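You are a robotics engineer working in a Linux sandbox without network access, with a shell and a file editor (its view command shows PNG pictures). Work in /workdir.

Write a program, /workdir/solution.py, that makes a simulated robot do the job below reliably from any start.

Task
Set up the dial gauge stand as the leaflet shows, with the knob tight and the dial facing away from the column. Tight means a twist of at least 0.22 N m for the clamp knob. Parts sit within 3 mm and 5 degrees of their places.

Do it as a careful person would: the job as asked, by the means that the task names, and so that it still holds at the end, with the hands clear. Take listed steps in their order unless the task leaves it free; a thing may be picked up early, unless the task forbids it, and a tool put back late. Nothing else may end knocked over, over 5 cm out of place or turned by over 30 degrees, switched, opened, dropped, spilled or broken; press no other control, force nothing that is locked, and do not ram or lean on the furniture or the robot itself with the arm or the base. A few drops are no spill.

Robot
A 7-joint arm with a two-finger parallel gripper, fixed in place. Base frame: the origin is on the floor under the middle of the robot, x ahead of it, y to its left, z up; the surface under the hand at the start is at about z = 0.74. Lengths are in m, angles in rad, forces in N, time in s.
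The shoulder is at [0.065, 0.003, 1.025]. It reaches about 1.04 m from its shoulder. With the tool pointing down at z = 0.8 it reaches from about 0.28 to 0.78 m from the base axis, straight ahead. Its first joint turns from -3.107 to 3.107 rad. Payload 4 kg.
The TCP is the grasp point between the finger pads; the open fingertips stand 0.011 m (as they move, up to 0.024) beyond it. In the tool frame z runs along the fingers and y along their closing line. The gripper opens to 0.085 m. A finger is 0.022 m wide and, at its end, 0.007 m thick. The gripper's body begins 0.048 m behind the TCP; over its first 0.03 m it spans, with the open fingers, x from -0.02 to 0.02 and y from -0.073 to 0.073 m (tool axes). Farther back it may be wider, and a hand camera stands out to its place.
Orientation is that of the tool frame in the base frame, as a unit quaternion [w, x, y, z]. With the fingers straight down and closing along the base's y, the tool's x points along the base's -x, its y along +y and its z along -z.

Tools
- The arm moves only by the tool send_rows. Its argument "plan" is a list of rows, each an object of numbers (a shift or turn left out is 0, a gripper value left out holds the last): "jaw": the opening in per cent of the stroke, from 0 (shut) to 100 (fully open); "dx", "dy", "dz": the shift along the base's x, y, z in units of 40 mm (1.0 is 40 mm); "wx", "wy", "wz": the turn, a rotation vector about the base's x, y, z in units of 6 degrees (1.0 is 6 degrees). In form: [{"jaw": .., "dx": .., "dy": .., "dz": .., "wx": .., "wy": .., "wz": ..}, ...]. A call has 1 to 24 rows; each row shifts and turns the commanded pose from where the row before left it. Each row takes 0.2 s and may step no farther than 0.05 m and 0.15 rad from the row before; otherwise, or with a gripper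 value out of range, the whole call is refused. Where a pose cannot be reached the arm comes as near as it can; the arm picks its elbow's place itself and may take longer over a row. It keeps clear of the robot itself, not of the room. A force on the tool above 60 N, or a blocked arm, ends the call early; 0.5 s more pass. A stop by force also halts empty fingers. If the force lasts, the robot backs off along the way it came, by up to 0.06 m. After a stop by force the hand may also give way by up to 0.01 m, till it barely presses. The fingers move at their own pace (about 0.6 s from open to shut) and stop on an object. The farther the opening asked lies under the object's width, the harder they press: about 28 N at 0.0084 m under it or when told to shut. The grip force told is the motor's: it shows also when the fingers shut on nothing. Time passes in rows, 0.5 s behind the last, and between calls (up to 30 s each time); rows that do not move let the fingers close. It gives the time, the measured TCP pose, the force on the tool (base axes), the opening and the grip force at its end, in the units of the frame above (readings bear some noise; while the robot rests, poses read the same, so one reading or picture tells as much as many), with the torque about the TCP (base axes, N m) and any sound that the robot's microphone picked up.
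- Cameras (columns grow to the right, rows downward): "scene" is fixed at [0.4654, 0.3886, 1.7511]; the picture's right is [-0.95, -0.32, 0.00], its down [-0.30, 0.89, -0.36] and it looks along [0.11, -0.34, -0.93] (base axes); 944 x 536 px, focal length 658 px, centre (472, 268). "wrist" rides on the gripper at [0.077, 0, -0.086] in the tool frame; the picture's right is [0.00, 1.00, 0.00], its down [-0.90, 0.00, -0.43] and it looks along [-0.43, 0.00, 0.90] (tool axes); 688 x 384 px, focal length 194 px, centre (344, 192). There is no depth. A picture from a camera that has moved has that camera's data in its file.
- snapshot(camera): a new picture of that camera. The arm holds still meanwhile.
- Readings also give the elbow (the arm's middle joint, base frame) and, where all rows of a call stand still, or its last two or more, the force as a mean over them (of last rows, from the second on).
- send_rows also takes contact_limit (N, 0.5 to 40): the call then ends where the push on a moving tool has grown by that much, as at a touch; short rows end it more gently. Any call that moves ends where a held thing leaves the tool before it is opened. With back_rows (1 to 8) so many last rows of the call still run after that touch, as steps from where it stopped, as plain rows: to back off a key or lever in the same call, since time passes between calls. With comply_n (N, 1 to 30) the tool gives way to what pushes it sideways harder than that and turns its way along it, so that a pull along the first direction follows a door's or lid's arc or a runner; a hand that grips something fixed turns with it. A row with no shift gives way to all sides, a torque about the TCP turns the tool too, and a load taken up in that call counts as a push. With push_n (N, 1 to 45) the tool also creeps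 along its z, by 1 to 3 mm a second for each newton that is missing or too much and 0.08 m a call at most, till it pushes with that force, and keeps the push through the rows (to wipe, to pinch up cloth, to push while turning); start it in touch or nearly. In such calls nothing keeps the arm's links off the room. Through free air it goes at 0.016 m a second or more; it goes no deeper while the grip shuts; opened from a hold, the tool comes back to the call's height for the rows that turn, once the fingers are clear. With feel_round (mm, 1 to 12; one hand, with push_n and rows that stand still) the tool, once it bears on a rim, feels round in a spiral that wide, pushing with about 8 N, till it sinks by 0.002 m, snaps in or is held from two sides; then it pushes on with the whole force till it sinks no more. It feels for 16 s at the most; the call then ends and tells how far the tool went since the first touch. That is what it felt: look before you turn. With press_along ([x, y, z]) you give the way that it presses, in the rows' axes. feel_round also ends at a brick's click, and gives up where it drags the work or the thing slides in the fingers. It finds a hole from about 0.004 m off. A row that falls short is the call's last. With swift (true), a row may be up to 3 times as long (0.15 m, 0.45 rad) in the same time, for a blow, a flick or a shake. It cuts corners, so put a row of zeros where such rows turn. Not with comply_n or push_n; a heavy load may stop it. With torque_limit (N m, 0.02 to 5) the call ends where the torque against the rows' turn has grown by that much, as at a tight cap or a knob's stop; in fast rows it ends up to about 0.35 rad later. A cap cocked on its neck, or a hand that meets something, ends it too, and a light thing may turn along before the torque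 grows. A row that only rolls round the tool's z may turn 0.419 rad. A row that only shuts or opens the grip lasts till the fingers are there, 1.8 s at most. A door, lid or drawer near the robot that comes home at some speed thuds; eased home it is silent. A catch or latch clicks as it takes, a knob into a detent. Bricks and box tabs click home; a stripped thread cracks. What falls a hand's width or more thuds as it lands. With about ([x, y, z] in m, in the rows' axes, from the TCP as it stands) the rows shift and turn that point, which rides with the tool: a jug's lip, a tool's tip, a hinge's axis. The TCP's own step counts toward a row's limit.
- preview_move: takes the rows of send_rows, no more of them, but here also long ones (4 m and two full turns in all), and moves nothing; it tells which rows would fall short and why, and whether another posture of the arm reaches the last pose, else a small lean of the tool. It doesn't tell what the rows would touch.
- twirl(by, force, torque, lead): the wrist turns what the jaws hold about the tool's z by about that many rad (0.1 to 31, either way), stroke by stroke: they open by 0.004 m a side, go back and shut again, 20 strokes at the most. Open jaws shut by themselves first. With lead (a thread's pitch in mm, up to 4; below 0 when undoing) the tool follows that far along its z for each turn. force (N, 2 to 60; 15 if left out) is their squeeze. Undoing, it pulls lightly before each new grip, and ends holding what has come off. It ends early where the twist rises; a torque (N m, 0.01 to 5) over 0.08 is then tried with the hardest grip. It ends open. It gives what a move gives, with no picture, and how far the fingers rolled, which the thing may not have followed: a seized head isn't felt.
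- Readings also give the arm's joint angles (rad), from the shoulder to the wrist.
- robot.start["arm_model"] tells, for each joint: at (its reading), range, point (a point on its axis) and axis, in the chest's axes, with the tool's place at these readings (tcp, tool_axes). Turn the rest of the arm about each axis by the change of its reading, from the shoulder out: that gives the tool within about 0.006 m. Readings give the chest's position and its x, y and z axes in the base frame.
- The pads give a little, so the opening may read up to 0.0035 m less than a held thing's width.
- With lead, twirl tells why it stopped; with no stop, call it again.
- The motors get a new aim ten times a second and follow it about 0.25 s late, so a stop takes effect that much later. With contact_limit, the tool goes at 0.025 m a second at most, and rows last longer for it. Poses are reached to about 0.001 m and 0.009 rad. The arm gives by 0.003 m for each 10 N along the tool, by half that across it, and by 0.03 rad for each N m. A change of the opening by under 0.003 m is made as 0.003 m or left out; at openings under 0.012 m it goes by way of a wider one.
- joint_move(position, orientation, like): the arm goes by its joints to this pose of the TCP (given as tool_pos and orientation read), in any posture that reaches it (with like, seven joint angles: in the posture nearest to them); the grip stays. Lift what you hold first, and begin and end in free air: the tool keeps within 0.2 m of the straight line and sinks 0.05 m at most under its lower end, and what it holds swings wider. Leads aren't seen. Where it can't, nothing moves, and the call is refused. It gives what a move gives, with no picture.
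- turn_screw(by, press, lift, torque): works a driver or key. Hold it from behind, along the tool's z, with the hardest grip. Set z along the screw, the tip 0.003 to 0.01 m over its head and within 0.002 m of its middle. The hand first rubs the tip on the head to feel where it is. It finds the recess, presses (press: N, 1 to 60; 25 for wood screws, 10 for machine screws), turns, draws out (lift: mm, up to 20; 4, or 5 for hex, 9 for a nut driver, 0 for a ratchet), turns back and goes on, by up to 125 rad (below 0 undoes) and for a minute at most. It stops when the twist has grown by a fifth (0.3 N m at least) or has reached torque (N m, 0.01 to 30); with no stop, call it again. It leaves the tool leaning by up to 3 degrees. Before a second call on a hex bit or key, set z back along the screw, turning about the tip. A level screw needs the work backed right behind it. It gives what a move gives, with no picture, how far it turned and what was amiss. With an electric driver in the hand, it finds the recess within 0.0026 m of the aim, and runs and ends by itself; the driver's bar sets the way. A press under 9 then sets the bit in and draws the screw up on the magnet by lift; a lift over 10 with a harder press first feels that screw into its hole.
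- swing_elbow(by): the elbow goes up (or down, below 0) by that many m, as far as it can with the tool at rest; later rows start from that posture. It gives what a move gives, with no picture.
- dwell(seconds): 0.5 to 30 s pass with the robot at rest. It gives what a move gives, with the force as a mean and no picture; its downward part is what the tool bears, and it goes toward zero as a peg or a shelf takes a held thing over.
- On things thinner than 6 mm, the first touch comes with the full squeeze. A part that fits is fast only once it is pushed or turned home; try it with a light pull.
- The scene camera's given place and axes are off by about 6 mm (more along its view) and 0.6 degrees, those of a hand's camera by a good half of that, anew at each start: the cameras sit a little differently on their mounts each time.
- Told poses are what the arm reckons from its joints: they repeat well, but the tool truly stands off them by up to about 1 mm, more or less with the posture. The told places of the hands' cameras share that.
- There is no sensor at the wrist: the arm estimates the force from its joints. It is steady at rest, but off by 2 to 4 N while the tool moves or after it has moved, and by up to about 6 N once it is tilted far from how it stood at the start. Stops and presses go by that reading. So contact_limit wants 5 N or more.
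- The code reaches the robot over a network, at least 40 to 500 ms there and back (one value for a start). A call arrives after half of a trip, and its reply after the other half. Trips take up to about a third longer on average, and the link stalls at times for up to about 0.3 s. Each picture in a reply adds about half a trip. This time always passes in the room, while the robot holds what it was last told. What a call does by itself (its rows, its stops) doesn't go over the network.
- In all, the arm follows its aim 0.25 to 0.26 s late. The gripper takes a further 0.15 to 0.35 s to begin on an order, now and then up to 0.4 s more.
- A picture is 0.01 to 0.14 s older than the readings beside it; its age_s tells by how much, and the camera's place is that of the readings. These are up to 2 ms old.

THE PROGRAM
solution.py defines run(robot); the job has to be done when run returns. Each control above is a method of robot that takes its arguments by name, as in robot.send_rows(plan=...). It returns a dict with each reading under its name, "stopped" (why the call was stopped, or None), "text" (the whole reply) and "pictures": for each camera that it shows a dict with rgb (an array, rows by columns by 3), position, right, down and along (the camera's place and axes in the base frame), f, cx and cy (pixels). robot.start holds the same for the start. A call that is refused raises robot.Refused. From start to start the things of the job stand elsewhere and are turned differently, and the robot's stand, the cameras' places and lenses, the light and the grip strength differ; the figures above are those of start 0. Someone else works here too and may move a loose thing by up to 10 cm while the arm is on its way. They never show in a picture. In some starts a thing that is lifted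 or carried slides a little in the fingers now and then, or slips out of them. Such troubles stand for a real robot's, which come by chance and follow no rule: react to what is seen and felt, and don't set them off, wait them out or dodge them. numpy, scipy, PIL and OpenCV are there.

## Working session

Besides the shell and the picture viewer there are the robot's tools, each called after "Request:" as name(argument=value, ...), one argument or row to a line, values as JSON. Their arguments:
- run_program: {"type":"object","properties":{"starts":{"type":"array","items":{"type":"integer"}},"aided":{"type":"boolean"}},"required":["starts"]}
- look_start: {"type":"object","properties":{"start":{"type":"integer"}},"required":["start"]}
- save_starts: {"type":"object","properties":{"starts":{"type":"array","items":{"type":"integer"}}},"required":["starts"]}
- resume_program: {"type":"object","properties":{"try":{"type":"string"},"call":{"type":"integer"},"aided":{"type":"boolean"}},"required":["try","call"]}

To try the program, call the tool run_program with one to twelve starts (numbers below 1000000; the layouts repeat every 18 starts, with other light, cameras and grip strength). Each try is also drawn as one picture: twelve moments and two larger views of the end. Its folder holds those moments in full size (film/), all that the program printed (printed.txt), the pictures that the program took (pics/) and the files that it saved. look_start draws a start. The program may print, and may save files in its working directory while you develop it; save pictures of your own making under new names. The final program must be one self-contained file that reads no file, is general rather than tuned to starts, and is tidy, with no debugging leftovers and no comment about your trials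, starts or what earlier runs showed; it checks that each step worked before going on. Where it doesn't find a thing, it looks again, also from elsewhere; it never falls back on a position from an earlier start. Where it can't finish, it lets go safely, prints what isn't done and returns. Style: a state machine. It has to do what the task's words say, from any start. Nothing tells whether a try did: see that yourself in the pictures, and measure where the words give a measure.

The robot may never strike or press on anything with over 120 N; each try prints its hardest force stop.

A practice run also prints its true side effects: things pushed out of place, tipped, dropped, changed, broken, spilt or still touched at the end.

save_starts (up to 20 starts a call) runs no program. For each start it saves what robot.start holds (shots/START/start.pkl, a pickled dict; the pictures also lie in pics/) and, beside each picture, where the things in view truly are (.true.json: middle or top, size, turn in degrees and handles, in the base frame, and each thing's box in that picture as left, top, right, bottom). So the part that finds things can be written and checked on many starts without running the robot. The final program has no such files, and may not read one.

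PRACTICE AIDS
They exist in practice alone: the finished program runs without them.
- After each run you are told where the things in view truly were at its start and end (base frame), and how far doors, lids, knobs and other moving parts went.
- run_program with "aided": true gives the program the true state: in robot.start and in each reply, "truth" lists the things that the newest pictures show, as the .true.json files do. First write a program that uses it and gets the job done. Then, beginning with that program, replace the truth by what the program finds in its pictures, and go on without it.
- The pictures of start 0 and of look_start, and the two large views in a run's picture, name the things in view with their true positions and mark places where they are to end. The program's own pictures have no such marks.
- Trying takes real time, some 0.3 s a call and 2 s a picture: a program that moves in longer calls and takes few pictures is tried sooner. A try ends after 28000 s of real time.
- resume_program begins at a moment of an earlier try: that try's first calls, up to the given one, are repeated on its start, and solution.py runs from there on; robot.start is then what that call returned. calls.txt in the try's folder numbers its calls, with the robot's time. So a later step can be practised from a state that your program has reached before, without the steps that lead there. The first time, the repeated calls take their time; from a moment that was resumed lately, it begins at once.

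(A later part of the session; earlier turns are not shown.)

```bash
cd /workdir && sed -n 420,860p solution.py
```

```text
    def normals(self, points, tangents):
        along = self.pixels(points + 1e-4 * tangents) - self.pixels(points)
        return along[..., ::-1] * [-1, 1] / (norm(along)[..., None] + 1e-12)

    def nearest_edges(self, points, tangents, reach):
        """Where the picture has an edge across each point, that way across, and how clear it is."""
        pixels, normals = self.pixels(points), self.normals(points, tangents)
        offsets = np.arange(-reach - 1, reach + 1.01, 0.25)
        line = pixels[:, None] + offsets[:, None] * normals[:, None]
        profile = sum(self.sample(self.image, line + k * normals[:, None, ::-1] * [1, -1], cv2.INTER_CUBIC)
                      for k in (-1, 0, 1)) / 3
        slope = norm(profile[:, 4:] - profile[:, :-4])
        before, here, after, offsets = slope[:, :-2], slope[:, 1:-1], slope[:, 2:], offsets[3:-3]
        merit = here * (here >= before) * (here > after) * np.exp(-0.5 * (offsets / reach) ** 2)
        best = np.arange(len(points)), merit.argmax(1)
        bend = np.minimum((before - 2 * here + after)[best], -1e-6)
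        found = offsets[best[1]] + 0.125 * (before - after)[best] / bend
        return pixels + found[:, None] * normals, normals, (merit[best] > 0) * ramp(here[best], 3, 15)

    def edge_match(self, points, tangents):
        """How well the picture's edges follow each set of points, from 0 to 1."""
        pixels, normals = self.pixels(points), self.normals(points, tangents)
        across = norm(self.sample(self.image, pixels + normals) - self.sample(self.image, pixels - normals))
        beside = normals[..., ::-1] * [1, -1]
        along = norm(self.sample(self.image, pixels + beside) - self.sample(self.image, pixels - beside))
        return (np.maximum(across - along, 0) / (across + 15)).mean(-1)


def best_of(sightings):
    """The best of these pairs of a merit and a pose."""
    return max(sightings, key=lambda sighting: sighting[0])


def fit(views, thing, pose, spread, frame=None, blockers=(), reaches=(4, 3, 2, 1.5, 1.5), mount_spread=None):
    """Fit the thing's edges to the views; return its pose and the share of edge points that agree.

    spread tells how far the pose may be off in the six ways of frame (0 holds one fast). With
    mount_spread, the camera's mount is fitted too.
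    """
    frame = frame or Pose(pose(thing.middle))
    spread = np.r_[spread, np.zeros(6) if mount_spread is None else mount_spread]
    free = np.flatnonzero(spread)
    mount, change, share = views[0].mount, np.zeros(12), 0.0
    first_mount = mount.copy()
    for reach in reaches:
        now, matches = pose.nudged(change[:6], frame), []
        for view in views:
            step = 2.5 * norm(now.p - view.camera.p) / view.focal
            points, tangents = view.seen_edges(thing, now, blockers, step)
            if len(points):
                matches.append((view, points) + view.nearest_edges(now(points), tangents @ now.R.T, reach))
        if sum(len(match[1]) for match in matches) < 10:
            return now, 0.0

        def misses(guess):
            moved, shifted = pose.nudged(guess[:6], frame), first_mount + guess[6:]
            on_mount = Pose(shifted[:3], turn(shifted[3:]))
            return np.concatenate([((view.pixels(moved(points), view.told * on_mount) - found) * normals).sum(1)
                                   for view, points, found, normals, _ in matches])

        clear = np.concatenate([match[4] for match in matches])
        miss, step = misses(change), np.zeros(len(free))
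        slopes = np.array([misses(change + 1e-6 * np.eye(12)[k]) - miss for k in free]).T / 1e-6
        for _ in range(8):
            weight = clear / (1 + ((miss + slopes @ step) / (0.3 * reach)) ** 2) ** 2 / 0.5 ** 2
            step = -np.linalg.solve(slopes.T * weight @ slopes + np.diag(spread[free] ** -2.0),
                                    slopes.T @ (weight * miss) + change[free] / spread[free] ** 2)
        change[free] += step
        mount[:] = first_mount + change[6:]
        share = np.mean((np.abs(miss + slopes @ step) < 0.7) * ramp(clear, 0, 0.3))
    return pose.nudged(change[:6], frame), share


def agreement(view, thing, pose, blockers=()):
    """The share of the thing's edge points that the view shows where this pose has them."""
    return fit([view], thing, pose, [0.0005, 0.0005, 0.0005, 0, 0, 0], Pose(pose.p), blockers, reaches=(1.5,))[1]


def best_match(views, thing, pose, steps, frame, blockers=()):
    """The pose, nudged by that one of the steps with which the views show its edges best."""
    poses = [pose.nudged(step, frame) for step in steps]
    merits = -1e-3 * norm(steps)
    for view in views:
        points, tangents = view.seen_edges(thing, pose, blockers, 3 * norm(pose.p - view.camera.p) / view.focal)
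        if len(points):
            merits += len(points) * view.edge_match(np.array([each(points) for each in poses]),
                                                    np.array([tangents @ each.R.T for each in poses]))
    return poses[merits.argmax()]


def follow(views, thing, pose, blockers, reach=0.004):
    """Fit a resting thing that lies within reach of this pose; return its pose and the share as fit does."""
    frame = Pose(pose(thing.middle))
    views = closest_views(views, frame.p, 4)
    shifts = np.arange(-reach, reach + 1e-6, 0.001)
    yaws = np.linspace(-0.15, 0.15, 11) if thing.shows_yaw(pose) else [0]
    pose = best_match(views, thing, pose, grid(shifts, shifts, [0], [0], [0], yaws), frame, blockers)
    return fit(views, thing, pose, [0.002, 0.002, 0, 0, 0, 0.2 * max(yaws)], blockers=blockers,
               reaches=(2.5, 2, 1.5, 1.5))


class Outline:
    """The edges of a part just where one view shows them: a model by which small slides can be told."""

    def __init__(self, view, part, pose, blockers):
        points, tangents = view.seen_edges(part, pose, blockers, 2 * norm(pose.p - view.camera.p) / view.focal)
        if len(points):
            found, _, clear = view.nearest_edges(pose(points), tangents @ pose.R.T, 2)
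            local = view.camera.local(pose(points))
            local[:, :2] = (found - view.centre) / view.focal * local[:, 2:]
            points, tangents = pose.local(view.camera(local))[clear > 0.5], tangents[clear > 0.5]
        self.points, self.tangents = points, tangents

    def edges(self, eye, step):
        return self.points, self.tangents


def match_dial(first_view, first_pose, view, pose, frame):
    """How well, up to 1, the view shows the print of the dial as the first view did, and the gauge's pose then."""
    points = grid(span(0.021, 0.0006), span(0.021, 0.0006), [GAUGE.skin[:, 2].max()])
    points = points[norm(points[:, :2]) < 0.021]
    steps = np.diag([0.0002, 0.0002, 0.0002, 0, 0.01, 0.005])

    def reader(view, blur):
        grey = np.log(view.image.mean(2) + 10)
        detail = cv2.GaussianBlur(grey, (0, 0), blur) - cv2.GaussianBlur(grey, (0, 0), 3)

        def read(pose):
            values = view.sample(detail, view.pixels(pose(points)), cv2.INTER_CUBIC)
            return (values - values.mean()) / (values.std() + 1e-9)
        return read

    for blur in (1.5, 0.7):
        wanted, read = reader(first_view, blur)(first_pose), reader(view, blur)
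        for _ in range(10):
            slopes = np.array([read(pose.nudged(step, frame)) - read(pose.nudged(-step, frame)) for step in steps]) / 2
            pose = pose.nudged(np.linalg.lstsq(slopes.T, wanted - read(pose), rcond=1e-6)[0] @ steps, frame)
    return np.mean(wanted * read(pose)), pose


class Pattern:
    """How a thing looks from above as it rests: points that show its tones, and points around it."""

    def __init__(self, thing, resting):
        self.thing, self.resting = thing, resting
        self.period = thing.period or FULL * thing.shows_yaw(resting)
        skin = resting(thing.skin)
        low, high = skin.min(0), skin.max(0)
        self.step = max(0.0025, np.sqrt(np.prod((high - low)[:2])) / 16)
        plan = grid(*[np.arange(low[k] - 0.012, high[k] + 0.012, self.step / 2) for k in (0, 1)])
        heights = np.linspace(low[2], high[2], 40)
        columns = np.dstack([np.repeat(plan[:, None], len(heights), 1), np.tile(heights, (len(plan), 1))])
        top, foot, gap = -np.ones(len(plan)), np.ones(len(plan)), np.ones(len(plan))
        tones = np.full(len(plan), "", object)
        for solid in thing.placed(resting):
            distance = solid.distance(columns)
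            inside = distance < 1e-4
            highest = np.where(inside, heights, -1).max(1)
            tones[highest > top] = solid.tone
            top, foot = np.maximum(top, highest), np.minimum(foot, np.where(inside, heights, 1).min(1))
            gap = np.minimum(gap, distance.min(1))
        points = np.c_[plan, top]
        for centre, radius, tone in thing.circles:
            off = resting.local(points) - centre
            tones[(norm(off[:, :2]) < radius) & (np.abs(off[:, 2]) < 0.001)] = tone
        shuffled = np.random.default_rng(0).permutation
        inner = np.flatnonzero(top >= 0)
        self.inner = []
        for tone in sorted(set(tones[inner])):
            chosen = shuffled(inner[tones[inner] == tone])
            self.inner.append((tone, points[chosen[:max(12, int(60 * len(chosen) / len(inner)))]]))
        self.inner.sort(key=lambda group: -len(group[1]))
        outer = shuffled(np.flatnonzero((gap > 0.002) & (gap < 0.004 + self.step / 2)))[:48]
        nearest = inner[norm(plan[outer, None] - plan[inner]).argmin(1)]
        self.outer, self.outward = plan[outer], plan[outer] - plan[nearest]
        self.heights = foot[nearest], top[nearest]
        self.rim = plan[nearest] - 0.002 * self.outward / norm(self.outward)[:, None]

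    def score(self, views, masks, places, ground):
        """How well the views show the thing at each place (x, y, yaw), with the solid ground around it."""
        cos, sin, level = np.cos(places[:, 2:]), np.sin(places[:, 2:]), ground.top

        def spun(points):
            return np.dstack([cos * points[:, 0] - sin * points[:, 1], sin * points[:, 0] + cos * points[:, 1]])

        def placed(points, heights):
            flat = spun(points) + places[:, None, :2]
            return np.dstack([flat, np.broadcast_to(level + heights, flat.shape[:2])])

        telling = {"black": "paper"} if ground.tone == "granite" else {}        # there, only gloss shows on black
        inner = [(telling.get(tone, tone), placed(points, points[:, 2])) for tone, points in self.inner]
        sums, shown = np.zeros((2, 2, len(places))), np.zeros(len(places))
        for view, mask in zip(views, masks):
            way = np.c_[places[:, :2], np.full(len(places), level)] - view.camera.p
            steep = -way[:, 2] / norm(way)
            near = steep > 0.5
            if not near.any():
                continue

            def seen(tone, points):
                return view.sample(np.dstack([tone * mask, mask]), view.pixels(points[near])).sum(1).T

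            facing = (spun(self.outward) * way[:, None, :2]).sum(2) < 0
            outer = placed(self.outer, np.where(facing, *self.heights))
            inside = sum(seen(view.tone(tone), points) for tone, points in inner)
            outside = seen(view.tone(ground.tone), outer)
            if ground.tone != "bench":      # too like the parts in tone, so the step in colour must tell
                pixels = view.pixels(outer[near]), view.pixels(placed(self.rim, self.heights[1])[near])
                beyond, within = (np.log(view.sample(view.image, each) + 30) for each in pixels)
                outside[0] = (ramp(norm(beyond - within), 0.1, 0.3) * view.sample(mask, pixels[0])).sum(1)
            sums[:, :, near] += np.array([inside, outside]) * steep[near] ** 4
            shown[near] = np.maximum(shown[near], inside[1] / sum(points.shape[1] for _, points in inner))
        inside, outside = sums[:, 0] / (sums[:, 1] + 1e-6)
        return inside * ramp(outside, 0.25, 0.92) * ramp(shown, 0.35, 0.7)

    def likely_places(self, views, masks, ground):
        """The places on the ground that are worth scoring: the thing's main tone with ground near it."""
        tone, points = self.inner[0]
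        anchor, across = points.mean(0), span(norm(ground.half[:2]), self.step)
        spots = ground.pose.p + grid(across, across, [ground.half[2]])
        spots = spots[ground.distance(spots) < 0.002] + anchor[2] * Z
        rim = circle(0, norm(self.outer - anchor[:2]).max(), 1)[0]
        worth = np.zeros(len(spots), bool)
        for view, mask in zip(views, masks):
            way = spots - view.camera.p
            nearby = cv2.blur(view.tone(tone) * mask, (7, 7))
            hits = np.flatnonzero((way[:, 2] < -0.5 * norm(way)) & (view.sample(nearby, view.pixels(spots)) > 0.3))
            if len(hits):
                hits = hits[view.sample(view.tone(ground.tone), view.pixels(spots[hits, None] + rim)).mean(1) > 0.3]
            worth[hits] = True
        yaws = np.arange(0, self.period, np.pi / 12) if self.period else np.zeros(1)
        return np.vstack([np.c_[(spots[worth] - turn(yaw * Z) @ anchor)[:, :2], np.full(worth.sum(), yaw)]
                          for yaw in yaws])

    def search(self, views, known, ground):
        """The merit, from 0 to 1, and the pose of the likeliest sighting on the ground, among the known solids."""
        masks = [(view.free & ~view.covered(known, 1)).astype(np.float32) for view in views]
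        places = self.likely_places(views, masks, ground)
        scores = np.concatenate([self.score(views, masks, some, ground)
                                 for some in np.array_split(places, len(places) // 4000 + 1)])
        best = 0.0, None
        for _ in range(4):
            if not len(scores) or scores.max() < max(0.25, 0.8 * best[0]):
                break
            place = places[scores.argmax()]
            scores[(norm(places[:, :2] - place[:2]) < 0.02) & (np.abs(wrap(places[:, 2] - place[2])) < 0.6)] = 0
            steps = np.linspace(-1, 1, 5)
            finer = place + grid(steps * self.step, steps * self.step, steps * 0.18 if self.period else [0])
            place = finer[self.score(views, masks, finer, ground).argmax()]
            pose = Pose([*place[:2], ground.top], turn(place[2] * Z)) * self.resting
            pose, share = follow(views, self.thing, pose, known)
            flat = pose * self.resting.inverse()
            place = np.array([[*flat.p[:2], np.arctan2(flat.R[1, 0], flat.R[0, 0])]])
            merit = self.score(views, masks, place, ground)[0] * (0.5 + 0.5 * ramp(share, 0.2, 0.8))
            best = best_of([best, (merit, pose)])
        return best


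class Clues:
    """What a view tells of a thing in any pose: which way its edges run, and how far it sees unhindered."""

    def __init__(self, view, known, tone):
        self.view, self.camera, self.tone = view, view.camera, view.tone(tone)
        rays = (grid(*[np.arange(0.5, size, 2) for size in view.size]) - view.centre) / view.focal
        rays = self.camera(np.c_[rays, np.ones(len(rays))])
        depth = np.min([np.minimum(solid.met(self.camera.p, rays), 9) for solid in known], 0)
        depth = cv2.resize(depth.reshape(-1, view.size[1] // 2).T, view.free.shape[::-1], None, 0, 0, cv2.INTER_NEAREST)
        self.depth = (depth * view.free).astype(np.float32)
        across, down = (cv2.Sobel(np.log(view.image + 30), -1, *order) for order in ((1, 0), (0, 1)))
        doubled = np.dstack([(down ** 2 - across ** 2).sum(2), -2 * (across * down).sum(2)])
        self.edges = doubled / ((across ** 2 + down ** 2).sum(2)[..., None] + 0.6)      # at twice their angle
        self.edges[cv2.morphologyEx(self.depth, cv2.MORPH_GRADIENT, np.ones((5, 5))) > 0.015] *= 0.2

    def unhindered(self, local):
        """The pixels of points in the camera's frame, and which of them nothing known hides."""
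        pixels = self.view.pixels(local, Pose())
        return pixels, self.view.sample(self.depth, pixels, cv2.INTER_NEAREST) > np.abs(local[..., 2]) - 0.002

    def for_middle(self, spots):
        """How far the tone at each spot speaks for the thing's middle being there."""
        pixels, seen = self.unhindered(self.camera.local(spots))
        return seen * (self.view.sample(cv2.blur(self.tone, (9, 9)), pixels) - 0.7)

    def for_outline(self, points, tangents, blur):
        """How far the view speaks for each outline, which is given in the camera's frame."""
        pixels, seen = self.unhindered(points)
        along = (tangents[..., :2] * points[..., 2:] - points[..., :2] * tangents[..., 2:]) @ [1, 1j]
        edges = self.view.sample(cv2.GaussianBlur(self.edges, (0, 0), blur), pixels) @ [1, 1j]
        agreement = np.clip((edges * along.conj() / (along + 1e-12)).real * (1 + blur), -1, 1)
        inner = self.view.sample(self.tone, 0.85 * pixels + 0.15 * pixels.mean(1, keepdims=True))
        return (seen * (agreement + inner - 1.25)).mean(1)


def search_askew(views, thing, known, level, centre, radius):
    """The merit and the pose of a thing that may lean on anything: guesses are culled and bred in turn."""
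    rng, brood = np.random.default_rng(0), 15000
    clues = [Clues(view, known, "rod" if thing is GAUGE else thing.solids[0].tone) for view in views]
    sides = Rotation.random(150, rng).apply(Z)
    outlines = [np.hstack(thing.edges(thing.middle + 0.2 * side, 0.002)) for side in sides]
    lengths = np.array([len(outline) for outline in outlines])
    outlines = np.array([rng.choice(outline, 60) for outline in outlines]) - np.r_[thing.middle, 0, 0, 0]

    def evidence(middles, axes, blur):
        total = -1.0 * (np.minimum(clearance(middles[:, None], known), middles[:, 2] - level) < 0.003)
        for clue in clues:
            local, spin = clue.camera.local(middles), axes.transpose(0, 2, 1) @ clue.camera.R
            side = (np.einsum("nij,nj->ni", spin, -local) @ sides.T).argmax(1)
            points, tangents = local[:, None] + outlines[side, :, :3] @ spin, outlines[side, :, 3:] @ spin
            total += clue.for_outline(points, tangents, blur) * lengths[side] / lengths.mean()
        return total

    spots = centre * FLAT + grid(span(radius, 0.005), span(radius, 0.005), level + np.arange(0.008, 0.14, 0.005))
    away = np.min([solid.distance(spots) for solid in known if thing.period or solid.tone != "paper"], 0)
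    if thing.period:                    # a thing with an arm may stand up on it, a round one lies against something
        away = np.minimum(away, spots[:, 2] - level)
    spots = spots[(away > 0.006) & (away < 0.7 * norm(thing.skin - thing.middle).max() + 0.005)]
    if not len(spots):
        return 0.0, None
    votes = sum(clue.for_middle(spots) for clue in clues)
    middles = rng.choice(spots[votes >= min(0.5 * votes.max(), votes.max())], 8 * brood)
    axes = Rotation.random(8 * brood, rng).as_matrix()
    for blur, kept in ((3, 2000), (3, 1000), (2.5, 600), (2, 400), (1.5, 200), (1, 100), (1, 50), (1, 8)):
        order = np.argsort(-np.concatenate([evidence(middles[k:k + 5000], axes[k:k + 5000], blur)
                                            for k in range(0, len(axes), 5000)]))
        cells = np.rint(np.c_[middles / 0.01, axes[:, :, 2] / 0.4, axes[:, :, 0] / 0.4 * bool(thing.period)])
        parents = np.resize(order[np.sort(np.unique(cells[order], axis=0, return_index=True)[1])[:kept]], brood)
        shake = rng.normal(size=(brood, 6)) * rng.random((brood, 1)) * blur
        spins = np.outer(rng.random(brood) * (rng.random(brood) < 0.3), FULL * Z)
        shake[:kept] = spins[:kept] = 0
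        middles = middles[parents] + 0.0015 * shake[:, :3]
        axes = (Rotation.from_rotvec(0.08 * shake[:, 3:]).as_matrix() @ axes[parents]
                @ Rotation.from_rotvec(spins).as_matrix())
    sightings = []
    for middle, axis in zip(middles[:kept], axes):
        pose, share = fit(views, thing, Pose(middle, axis) * Pose(-thing.middle), [0.003] * 3 + [0.1] * 3,
                          blockers=known, reaches=(3, 2, 1.5, 1.5))
        room = min(clearance(pose(thing.skin), known), pose(thing.skin)[:, 2].min() - level)
        seen = evidence(pose(thing.middle)[None], pose.R[None], 1)[0]
        sightings.append(((seen - 0.5) / 1.4 * ramp(share, 0.3, 0.47) * ramp(room, -0.009, -0.005), pose))
    return best_of(sightings)


def shows_other_side(view, part, pose):
    """Whether the gauge or the anvil, whose outlines hardly tell, shows the face that this pose has turned away.

    The dial is known by its ten numbers, and the anvil's underside by its hole.
    """
    eye = pose.local(view.camera.p)
    if part not in (GAUGE, ANVIL) or abs(eye[2]) < 0.35 * norm(eye):
        return False

    def light_around(radius):
        ring = radius * circle(0, 1, 0.05)[0] + part.skin[:, 2].max() * (eye[2] > 0) * Z
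        return np.log(view.sample(view.image, view.pixels(pose(ring)))[:, 1] + 10)

    if part is ANVIL:
        return (abs(np.median(light_around(0.011)) - np.median(light_around(0.0025))) > 0.22) == (eye[2] > 0)
    light = np.mean([light_around(radius) for radius in np.linspace(0.015, 0.019, 5)], 0)
    ripples = np.abs(np.fft.rfft(light)) / len(light)
    return ripples[10] < 0.003 if eye[2] > 0 else ripples[10] > max(0.005, 2 * ripples[7:14].mean())


def closest_views(views, point, count):
    """The views that show the point best: from near, and clear of the fingers."""
    def shows(view):
        near = view.pixels(point + circle(0, 0.02, 1)[0])
        return (view.sample(view.free.astype(np.float32), near).mean() + 0.01) / norm(point - view.camera.p) ** 2

    ranked = sorted(views, key=shows, reverse=True)[:count]
    return [view for view in ranked if shows(view) > 0.5 * shows(ranked[0])]


def find_leaflet(views, level, base):
    """The pose of the leaflet that stands behind the base, by the bench in front of it and beside it."""
    up = LEAFLET.solids[0].pose.R[:, 2]
    across = np.outer(np.linspace(-0.2, 0.2, 11), Y)
    ends = [np.outer([0.02, 0.05, 0.08], up) + side * Y for side in (-1, 1)]
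    groups = [("paper", across + 0.015 * up), ("bench", across - 0.012 * X)]
    groups += [(tone, end * [1, half, 1]) for end in ends for tone, half in (("paper", 0.2), ("bench", 0.225))]
    best = 0.4, None
    feet = grid(base[0] + np.arange(0.06, 0.4, 0.008), base[1] + np.arange(-0.3, 0.3, 0.012), [level])
    for yaw in np.arange(-0.7, 0.71, 0.05):
        score = np.ones(len(feet))
        for tone, points in groups:
            points = feet[:, None] + points @ turn(yaw * Z).T
            sums = sum(view.sample(np.dstack([view.tone(tone) * view.free, view.free]), view.pixels(points)).sum(1)
                       for view in views)
            score *= sums[:, 0] / (sums[:, 1] + 0.1)
        best = best_of([best, (score.max(), Pose(feet[score.argmax()], turn(yaw * Z)))])
    if best[1] is None:
        return None
    return fit(closest_views(views, best[1].p, 3), LEAFLET, best[1], [0.01, 0.01, 0, 0, 0, 0.05],
               reaches=(8, 5, 3, 2))[0]


# ---------------------------------------------------------------------------- the arm

def rows_for(shift, spin, step):
    count = int(max(norm(shift) / step, norm(spin) / 0.12)) + 1
    values = np.r_[shift / 0.04, np.degrees(spin) / 6] / count
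    return [dict(zip(("dx", "dy", "dz", "wx", "wy", "wz"), values.tolist()))] * count


class Arm:
    """The robot's controls in terms of poses, and a model of its joints with the elbow up."""

    def __init__(self, robot):
        self.robot, self.reading = robot, robot.start
        model = robot.start["arm_model"]
        points = np.array(model["point"] + [model["tcp"]]) + robot.start["chest position"]
        self.shoulder = np.r_[points[0, :2], points[1, 2]]
        self.links = norm(np.diff(points[1::2], axis=0))
        self.mount = np.zeros(6)
        self.aim = self.tool            # the commanded pose, from which rows go on

    @property
    def tool(self):
        return Pose(self.reading["tool_pos"], Rotation.from_quat(np.roll(self.reading["orientation"], -1)).as_matrix())

    @property
    def joints(self):
        return np.array(self.reading["joint angles"])

    @property
    def opening(self):
        return self.reading["width"]

    @property
    def force(self):
        return np.array(self.reading["force"])

    def tool_at(self, joints):
        upper = turn(joints[0] * Z) @ turn(joints[1] * Y)
        fore = upper @ turn(-joints[2] * Z) @ turn(joints[3] * Y)
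        hand = fore @ turn(-joints[4] * Z) @ turn(joints[5] * Y) @ turn((np.pi - joints[6]) * Z)
        return Pose(self.shoulder + self.links @ [upper[:, 2], fore[:, 2], hand[:, 2]], hand)

    def joints_for(self, tool):
        upper, fore, hand = self.links
        wrist = tool.p - hand * tool.R[:, 2] - self.shoulder
```

```bash
cd /workdir && sed -n 860,1290p solution.py
```

```text
        wrist = tool.p - hand * tool.R[:, 2] - self.shoulder
        elbow = np.arccos(np.clip((wrist @ wrist - upper ** 2 - fore ** 2) / (2 * upper * fore), -1, 1))
        swing = np.arctan2(wrist[1], wrist[0])
        lift = np.arctan2(norm(wrist[:2]), wrist[2]) - np.arctan2(fore * np.sin(elbow), upper + fore * np.cos(elbow))
        rest = (turn(swing * Z) @ turn((lift + elbow) * Y)).T @ tool.R @ turn(np.pi * Z)
        side = 1 if rest[0, 2] >= 0 else -1
        return np.array([swing, lift, 0, elbow, -np.arctan2(side * rest[1, 2], side * rest[0, 2]),
                         side * np.arccos(np.clip(rest[2, 2], -1, 1)),
                         -np.arctan2(side * rest[2, 1], -side * rest[2, 0])])

    def strain(self, tool):
        """How awkward the pose is for the arm: near 0 at ease, infinite out of reach."""
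        _, _, _, elbow, _, bend, roll = np.abs(self.joints_for(tool))
        if not (0.15 < elbow < 2.45 and bend < 1.97 and roll < 2.85):
            return np.inf
        return 2 * ramp(-elbow, -0.7, -0.15) + 2 * ramp(-bend, -0.6, -0.1) + 0.1 * roll + ramp(roll, 2.4, 2.85)

    def eased(self, tool):
        """The pose itself or, where it is just out of reach, leant outward a little."""
        axis = np.cross(tool.p, Z) / norm(tool.p[:2])
        leant = (tool.turned(angle * axis, tool.p) for angle in (0, 0.02, 0.04))
        return next((each for each in leant if self.strain(each) < np.inf), tool)

    def swing_path(self, first, last):
        """The poses that the tool passes when the joints go evenly from the first angles to the last."""
        count = 3 + int(np.abs(last - first).max() / 0.15 + norm(self.tool_at(first).p - self.tool_at(last).p) / 0.025)
        return [self.tool_at(each) for each in np.linspace(first, last, count)]

    def do(self, control, **arguments):
        """Run a control; tell whether it ran to its end."""
        self.reading = getattr(self.robot, control)(**arguments)
        return not self.reading["stopped"]

    def swing(self, goal):
        """Go to goal along the swing path, in legs that are nearly straight in place and in tilt.

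        A single joint move would not do: where it bows much, the robot takes a way of its own.
        """
        first, last = self.joints, self.joints_for(goal)
        marks = np.array([np.r_[pose.p, 0.25 * pose.R[2]] for pose in self.swing_path(first, last)])
        bow = norm(np.diff(marks, 2, axis=0)).max() * (len(marks) - 1) ** 2 / 8
        stops = np.linspace(first, last, 2 + int(np.sqrt(bow / 0.02)))[1:-1]
        return all(self.leg(self.tool_at(joints), joints) for joints in stops) and self.leg(goal, last)

    def leg(self, goal, joints):
        """Go to goal by the joints or, where the robot refuses that, along the same path in rows."""
        try:
            done = self.do("joint_move", position=goal.p.tolist(), like=joints.tolist(),
                           orientation=np.roll(Rotation.from_matrix(goal.R).as_quat(), 1).tolist())
        except self.robot.Refused:
            path = [self.aim] + self.swing_path(self.joints, joints)[1:]
            done = self.send([row for a, b in itertools.pairwise(path)
                              for row in rows_for(b.p - a.p, turn_vector(b.R @ a.R.T), 0.03)])
        self.aim = goal if done else self.tool
        return done and norm(self.tool.p - goal.p) < 0.01

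    def send(self, rows, **options):
        return all(self.do("send_rows", plan=rows[sent:sent + 24], **options) for sent in range(0, len(rows), 24))

    def shift(self, by, spin=np.zeros(3), step=0.025, **options):
        """Shift and turn the tool in rows of at most step; tell whether it went all the way."""
        done = self.send(rows_for(by, spin, step), **options)
        share = 1 if done else (self.tool.p - self.aim.p) @ by / (by @ by + 1e-12)
        self.aim = Pose(self.aim.p + share * by, turn(share * spin) @ self.aim.R)
        if "measured one" in (self.reading["stopped"] or "") or norm(self.aim.p - self.tool.p) > 0.008:
            self.aim = self.tool
        return done

    def move(self, goal, **options):
        return self.shift(goal.p - self.aim.p, turn_vector(goal.R @ self.aim.R.T), **options)

    def grip(self, opening):
        self.do("send_rows", plan=[{"jaw": float(np.clip(opening / 0.085 * 100, 0, 100))}])

    def look(self):
        return View(self.robot.snapshot(camera="wrist")["pictures"]["wrist"], self.mount, self.tool, self.opening)


# ---------------------------------------------------------------------------- planning

GAP = 0.012                 # how much wider than a part the fingers open
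MARGIN = 0.02               # clearance on the way from place to place
TALLEST = 0.05              # on that way, everything stays above parts that have not been seen
GRIPS = [[hand_axes(*way) for way in np.radians(grid(np.arange(0, 360, step), np.arange(-180, 180, 7.5)))]
         for step in (15, 180)]                     # the tool's axes in the frame of a round part, and of a bar
Plan = namedtuple("Plan", "cost pose grip goal")    # where the part is, how it is taken, where it goes


class Grip(Pose):
    """The tool in the frame of a part, which is as wide as width between the fingers."""

    def __init__(self, pose, width):
        super().__init__(pose.p, pose.R)
        self.width = width


def line(a, b):
    return [a.shifted(share * (b.p - a.p)) for share in np.linspace(0, 1, 2 + int(norm(b.p - a.p) / 0.012))]


class Bench:
    """What is known of the bench, its level and the place of each thing, and the ways over it."""

    def __init__(self, arm):
        self.arm, self.level, self.places = arm, 0.74, {}

    def patch(self, centre, radius, height=0.0, tone="bench"):
        """A round patch of the bench, or of a level top at this height above it."""
        return Solid(Pose([*centre[:2], self.level + height]), [radius, radius, 0], True, tone)

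    def solids(self, *without):
        return [solid for thing, pose in self.places.items() if thing not in without for solid in thing.placed(pose)]

    def seat(self, part):
        return (self.places[part.host] if part.host in self.seated() else self.seat(part.host)) * part.seat

    def seated(self):
        """The base and the parts that sit in their places on it."""
        things = [BASE] if BASE in self.places else []
        for part in PARTS:
            if part.host in things and part in self.places:
                off = (self.places[part.host] * part.seat).inverse() * self.places[part]
                if norm(off.p) < 0.0027 and (norm(turn_vector(off.R)) if part.period else tilt(off)) < 0.07:
                    things.append(part)
        return things

    def lose(self, part):
        """Till a missing part is found, keep clear of its seat: it may have dropped in there."""
        self.places[part] = self.seat(part).shifted(0.005 * Z)

    def in_guide(self, part, pose):
        """Whether the part at this pose is on its stub, column or bush, though perhaps not home."""
        off = pose(part.holds[0]) - self.seat(part)(part.holds[0])
        return norm(off[:2]) < 0.004 and -0.004 < off[2] < part.entry - 0.002 and part.entry > 0

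    def stand(self):
        """One model of the base with the parts on it."""
        stand = Thing("stand", list(BASE.solids), period=FULL)
        for part in self.seated()[1:]:
            stand.add(part, self.places[BASE].inverse() * self.places[part])
        return stand

    def move_stand(self, pose):
        for part in self.seated()[1:]:
            self.places[part] = pose * self.places[BASE].inverse() * self.places[part]
        self.places[BASE] = pose

    def room(self, poses, skin, part=None, floor=0.0):
        """The least clearance of the skin at these poses, from the bench and from all but the part."""
        points = np.array([pose(skin) for pose in poses])
        room = min(clearance(points, self.solids(part, LEAFLET)).min(), points[..., 2].min() - self.level - floor)
        if LEAFLET in self.places:
            room = min(room, clearance(points, LEAFLET.placed(self.places[LEAFLET])).min() - 0.012)
        return room

    def is_free(self, tool, skin, part=None):
        return self.arm.strain(tool) < np.inf and self.room([tool], skin, part, TALLEST) > MARGIN

    def route(self, goal, skin, part):
        """Two poses between which the arm can swing, with straight ways from here and to goal, or None."""
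        def ways_out(pose):
            inward = -pose.p * FLAT / norm(pose.p[:2])
            least = min(self.room([pose], skin, part) - 0.002, 0.006)
            for up, back in itertools.product((0, 0.02, 0.035, 0.05, 0.07, 0.1, 0.14, 0.2), (0, 0.04, 0.12)):
                out = pose.shifted(up * Z + back * inward)
                if self.is_free(out, skin, part) and self.room(line(pose, out), skin, part) > least:
                    yield up + 1.5 * back, out

        start = self.arm.aim
        exits = list(ways_out(start))
        if self.room([start], skin, part, TALLEST) > MARGIN:
            exits.append((0, start))
        pairs = itertools.product(exits, list(ways_out(goal)))
        for (length, out), (_, into) in sorted(pairs, key=lambda pair: 1.2 * pair[0][0] + pair[1][0]):
            first = self.arm.joints_for(out) if length else self.arm.joints
            if self.room(self.arm.swing_path(first, self.arm.joints_for(into)), skin, part, TALLEST) > 0.8 * MARGIN:
                return out, into
        return None

    def way_off(self, part, pose, height):
        """The shift that takes the part off its place: straight up or, from under the bracket, forward."""
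        roofed = part is CYLINDER and self.room([pose.shifted(0.025 * Z)], part.skin, part) < 0
        return 0.004 * Z - 0.04 * self.places[BASE].R[:, 0] if roofed else height * Z

    def hover(self, part, pose, grip):
        """The tool drawn back from its grip till the fingertips are clear of the part."""
        points = grip.local(part.skin)
        nearest = points[np.abs(points[:, 0]) < 0.02, 2].min()
        return self.arm.eased(pose * grip * Pose((nearest - 0.012 - fingertip(grip.width + GAP)) * Z))

    def twirl_pose(self):
        """The tool round the knob, rolled as it is, and leant outward as far as keeps the elbow well bent."""
        head, axes = self.seat(KNOB)(0.019 * Z), self.arm.tool.R
        upright = Pose(head + 0.013 * Z, turn(np.cross(Z, axes[:, 2])) @ axes)
        leant = [upright.turned(angle * np.cross(head, Z) / norm(head[:2]), head) for angle in np.arange(0, 0.13, 0.01)]
        return next((tool for tool in leant if self.arm.joints_for(tool)[3] > 0.5), leant[-1])

    def effort(self, tool):
        return self.arm.strain(tool) + tilt(tool, -1)

    def finger_room(self, part, pose, grip):
        """The clearance of the hand as it comes in round the part and shuts."""
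        tool, skin = pose * grip, hand_skin(grip.width + GAP)
        room = self.room([tool, tool.shifted(0.003 * Z)], hand_skin(grip.width), part)
        if room <= 0 or clearance(tool(skin), part.placed(pose)) < 0.002:
            return 0.0
        hover = self.hover(part, pose, grip)
        return min(room, self.room(line(tool, hover), skin, part)) if self.arm.strain(hover) < np.inf else 0.0

    def plan(self, part, pose, goals):
        """The best way to take the part at pose to one of the goals, or None.

        goals tells for a grip where the part may go, as pairs of an added cost and a pose.
        """
        def grip_at(axes, hold, depth):
            width = part.widths[hold]
            return Grip(Pose(part.holds[hold] - (fingertip(width) - depth) * axes[:, 2], axes), width)

        others, picks = self.solids(part), []
        for start, axes in itertools.product([pose * alias for alias in part.aliases], GRIPS[part is BRACKET]):
            slant = abs(start.R[2] @ axes[:, 1])
            if start.R[2] @ axes[:, 2] < -0.45 and slant < 0.6:
                picks += [(self.effort(start * grip_at(axes, hold, part.depths[0])) + 0.15 * hold + 2 * slant,
                           start, axes, hold) for hold in range(len(part.holds))]
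        best = Plan(np.inf, None, None, None)
        for cost, start, axes, hold in sorted(picks, key=lambda pick: pick[0]):
            if cost >= best.cost:
                break
            grips = [grip_at(axes, hold, depth) for depth in part.depths]
            drops = sorted(((extra + self.effort(goal * grips[0]), goal) for extra, goal in goals(grips[0])
                            if cost + extra < best.cost and tilt(goal * grips[0], -1) < 1.65), key=lambda drop: drop[0])
            if not drops or cost + drops[0][0] >= best.cost:
                continue
            eye = (start * grips[0])(CAMERA_ON_TOOL)
            cost += 3 * any(solid.hides(eye, start(part.holds[hold])) for solid in others)
            for rank, grip in enumerate(grips):
                room = self.finger_room(part, start, grip)
                shallow = 0.1 * rank + 0.6 * (part.depths[rank] < 0)
                base = cost + shallow + 0.3 * ramp(-room, -0.0024, -0.0018) if room > 0.0018 else np.inf
                best = next((Plan(base + extra, start, grip, goal) for extra, goal in drops[:6]
                             if base + extra < best.cost and self.finger_room(part, goal, grip) > 0.0015), best)
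        return best if best.grip else None

    def plan_fitting(self, part, pose):
        """The best way to take the part from pose straight to its seat, or None.

        A gauge that does not lie face up may go in turned aside, to be turned right with a new grip.
        """
        seat = self.seat(part)
        most_tilt = {GAUGE: 1.6, CYLINDER: 1.4, KNOB: 0.3}.get(part, 0.8)
        falls = (0, 0.004, 0.008) if part is BUSH else (0,)
        asides = span(2, 0.25) if part is GAUGE and tilt(pose) > 1 else [0]

        def goals(grip):
            tool = seat * grip
            if tilt(tool, -1) > most_tilt:
                return []
            if part.period:
                return [(abs(tool.R[2, 1]) + 3 * abs(aside) + 3 * bool(aside),
                         seat.turned(aside * Z, self.seat(BUSH).p)) for aside in asides]
            facing = np.arctan2(-grip.R[0, 1], grip.R[1, 1]) + np.pi
            return [(0.5 * abs(yaw) + 100 * fall, seat * Pose(fall * Z, turn((yaw - facing) * Z)))
                    for yaw in (0, -0.5, 0.5, -1, 1, -1.6, 1.6) for fall in falls]

        return self.plan(part, pose, goals) if part.lies_flat(pose) else None

    def free_spot(self, part, pose, views):
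        """A bare spot of the bench within easy reach, near the part."""
        spots = grid(np.arange(0.4, 0.72, 0.02), np.arange(-0.4, 0.5, 0.02), [self.level])
        patch = spots[:, None] + np.vstack([circle(0, radius, 0.03)[0] for radius in (0.03, 0.07)])
        seen = sum(view.sample(np.dstack([view.tone("bench") * view.free, view.free]), view.pixels(patch)).sum(1)
                   for view in views)
        room = np.min([solid.distance(spots + 0.01 * Z) for solid in self.solids(part)], 0)
        merit = (np.minimum(room, 0.12) - 0.1 * norm(spots - pose.p) - 0.3 * np.abs(norm(spots[:, :2]) - 0.56)
                 + 0.1 * np.minimum(seen[:, 0] / (seen[:, 1] + 1), 0.85))
        return spots[merit.argmax()]

    def plan_parking(self, part, pose, spot):
        """The best way to set the part down at the spot so that it is nearer to being fitted, or None."""
        goals, onward = [], None
        for resting, yaw in itertools.product(part.restings, np.arange(0, FULL, np.pi / 6)):
            goal = Pose(spot, turn(yaw * Z)) * resting
            goal = goal.shifted((spot - goal(part.middle)) * FLAT)
            if tilt(goal) > tilt(pose) + 0.8 or self.room([goal.shifted(0.012 * Z)], part.skin, part) < 0.01:
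                continue
            if part.shows_yaw(goal) or not yaw:
                onward = self.plan_fitting(part, goal)
            if onward or tilt(goal) < tilt(pose) - 0.3 or norm((spot - pose.p)[:2]) > 0.05:
                cost = onward.cost if onward else 15 + 3 * tilt(goal)
                goals += [(cost + 100 * fall, goal.shifted(fall * Z)) for fall in (0, 0.005)]
        return self.plan(part, pose, lambda grip: goals)

    def plan_push(self, part, pose):
        """A pose of the shut fingers beside the part and a stroke that pushes it into the open, or None."""
        skin, points, others = hand_skin(0), pose(part.skin), self.solids(part)
        middle, best = pose(part.middle), (np.inf, None)
        body = np.vstack([solid.skin(0.008) for solid in part.placed(pose)[:2]])        # without the gauge's stem
        on_edge = part is BRACKET and abs(pose.R[2, 1]) > 0.95      # then a push at its top tips it flat
        height = points[:, 2].min() + (0.028 if on_edge else 0.004)
        least = min(clearance(points + 0.003 * Z, others) - 0.004, 0.002)
        for bearing, length in grid(np.arange(0, FULL, np.pi / 12), (0.02, 0.04, 0.08)):
            way = turn(bearing * Z) @ X
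            swept = np.vstack([points + 0.003 * Z + share * length * way for share in (0.3, 0.6, 1)])
            if clearance(swept, others) < least:
                continue
            there = points + length * way
            hemmed = np.max([ramp(-solid.distance(there), -0.04, 0) for solid in others], 0).mean()
            hemmed += on_edge * (1 - abs(way @ pose.R[:, 2]))
            rear, bulk = ((each[np.abs(each @ np.cross(Z, way)) < 0.012] @ way).min()
                          for each in (points - middle, body - middle))
            tip, stroke = middle + (rear - 0.016) * way, (bulk - rear + length + 0.008) * way
            for yaw, lean in grid(bearing + np.arange(4) * np.pi / 2, span(0.9, 0.45)):
                axes = hand_axes(yaw, lean)
                tool = Pose(tip - fingertip(0) * axes[:, 2], axes)
                tool = tool.shifted((height - tool(skin[skin[:, 2] > 0])[:, 2].min()) * Z)
                cost = (10 * hemmed + 10 * abs(norm(there.mean(0)[:2]) - 0.56)
                        + self.effort(tool) + self.effort(tool.shifted(stroke)))
                if (cost < best[0] and clearance(tool(skin), part.placed(pose)) > 0.002
                        and self.room(line(tool, tool.shifted(stroke)), skin, part) > 0.002):
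                    best = cost, (tool, stroke)
        return best[1]


# ---------------------------------------------------------------------------- the job

State = Enum("State", "SURVEY CALIBRATE CHOOSE SEARCH INSPECT VERIFY APPROACH PUSH GRASP CARRY PARK ALIGN SEAT "
                      "TIGHTEN RELEASE CHECK RECOVER FINISH GIVE_UP END")
# How often a state may come for one part, where that is not 16 times.
MOST_VISITS = {State.SURVEY: 3, State.SEARCH: 3, State.RECOVER: 8, State.INSPECT: 24}
# Looks over the bench: distance, bearing and lean of the tool.
NEAR_LOOKS = [(0.47, 0.62, 0.3), (0.47, 0, 0.3), (0.47, -0.55, 0.3), (0.6, 0, 0.7)]
FAR_LOOKS = [(0.70, -0.36, 0.3), (0.68, 0.03, 0.3), (0.70, 0.42, 0.3)]
# Looks at one spot, from all sides and from the front: yaw and lean of the tool.
SIDES = [(1.5, 0), (-1.5, 0), (0, 0.1), (0.7, 0.6), (-0.7, 0.6), (2.5, 0), (-2.5, 0), (0, 0.6), (0, 1)]
FRONTS = [(2.6, -0.5), (-2.6, -0.5), (0, 1.2), (0, 0.8), (0, 0.5)]
# Where a fallen part may hide from the looks over the bench: a thing, and a point in its frame.
NOOKS = [(BASE, (-0.02, 0, 0.06)), (REST, (0, 0, 0.04)),
         (LEAFLET, (-0.04, 0.13, 0.04)), (LEAFLET, (-0.04, -0.13, 0.04))]
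# How a part may be off its seat, as shifts and turns, where that is not just in height.
PLAY = {CYLINDER: [0.002, 0.002, 0, 0, 0, 0], BRACKET: [0, 0, 0.002, 0, 0.02, 0.01],
        GAUGE: [0.002, 0.002, 0.002, 0, 0, 0.06]}
# The order in which things are sought: the plainest last.
LOOSE = [BUSH, REST, BRACKET, GAUGE, KNOB, SLEEVE, ANVIL, CYLINDER]
WORK_AREA = np.array([0.65, 0.05, 0]), 0.6      # middle and radius: all that the arm reaches before it
BUSH_IN_REST = 0.042        # how high the bush stands in the gauge rest
ARM_GIVE = 0.0006           # how far the hand yields forward as it sets down a part that has no guide
WIDE_OPEN = 0.085
TWIST = 0.35                # N m, half as much again as a tight knob needs
THREAD_PITCH = 1.25         # mm


class Setback(Exception):
    """A step did not work; resume is the state to go on from, once the hand is empty."""

    def __init__(self, text, resume=State.INSPECT):
        super().__init__(text)
        self.resume = resume


class Job:
    """The state machine. Each state is the method of its name and returns the next state."""

    def __init__(self, robot):
        self.arm = Arm(robot)
        self.bench = Bench(self.arm)
        self.places = self.bench.places
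        self.views = []             # the latest views of the whole bench
        self.part = None            # the part whose turn it is
        self.spot = None            # where to look for it
        self.spots = []             # where to look next if it is not there
        self.fall = None            # where it was missed from the fingers
        self.plan = None            # how it is taken, and where to
        self.offset = None          # that goal in the frame of its seat, None for a goal on the bench
        self.held = None            # its pose in the tool frame, while the fingers hold it
        self.taken = None           # the view of it when it was taken, and its pose then
        self.outline = None         # its edges in that view
        self.doubtful = False       # whether it did not look as expected from just before it
        self.tight = False
        self.setback = None         # the last setback
        self.resume = None          # the state to go on from when a part has been put back

    def run(self):
        state, visits = State.SURVEY, Counter()
        while state is not State.END:
            visits[state, self.part] += 1
            if visits[state, self.part] > MOST_VISITS.get(state, 16):
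                state = State.GIVE_UP
            try:
                state = getattr(self, state.name.lower())()
            except (Setback, self.arm.robot.Refused) as trouble:
                self.setback = trouble if isinstance(trouble, Setback) else Setback(str(trouble), State.SURVEY)
                state = State.END if state is State.GIVE_UP else State.RECOVER

    # -- moving

    def travel(self, goal):
        """Go to goal, clear of everything known; tell whether there is a way."""
        arm, skin = self.arm, hand_skin(self.arm.opening)
        if self.held:
            skin = np.vstack([skin, self.held(self.part.skin)])
        route = self.bench.route(goal, skin, self.part if self.held else None)
        if not route:
            return False
        out, into = route
        if ((norm(out.p - arm.aim.p) > 0.005 and not arm.move(out)) or not arm.swing(into)
                or (norm(goal.p - into.p) > 0.005 and not arm.move(goal, contact_limit=10))):
            self.check_hold()
            raise Setback("the arm was stopped on its way")
        return True

    def holds_part(self):
        return abs(self.arm.opening - self.plan.grip.width) < 0.005 and self.arm.reading["finger_force"] > 5

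    def check_hold(self):
        if self.held and not self.holds_part():
            raise Setback("it is not in the fingers")

    def goal(self):
        return self.bench.seat(self.part) * self.offset if self.offset else self.plan.goal

    # -- looking

    def look_from(self, poses):
        skin = hand_skin(self.arm.opening)
        return [self.arm.look() for pose in poses if self.bench.is_free(pose, skin) and self.travel(pose)]

    def look_around(self, looks):
        return self.look_from(Pose(turn(bearing * Z) @ [distance, 0, self.bench.level + 0.23], hand_axes(bearing, lean))
                              for distance, bearing, lean in looks)

    def stands_for(self, point, sides):
```

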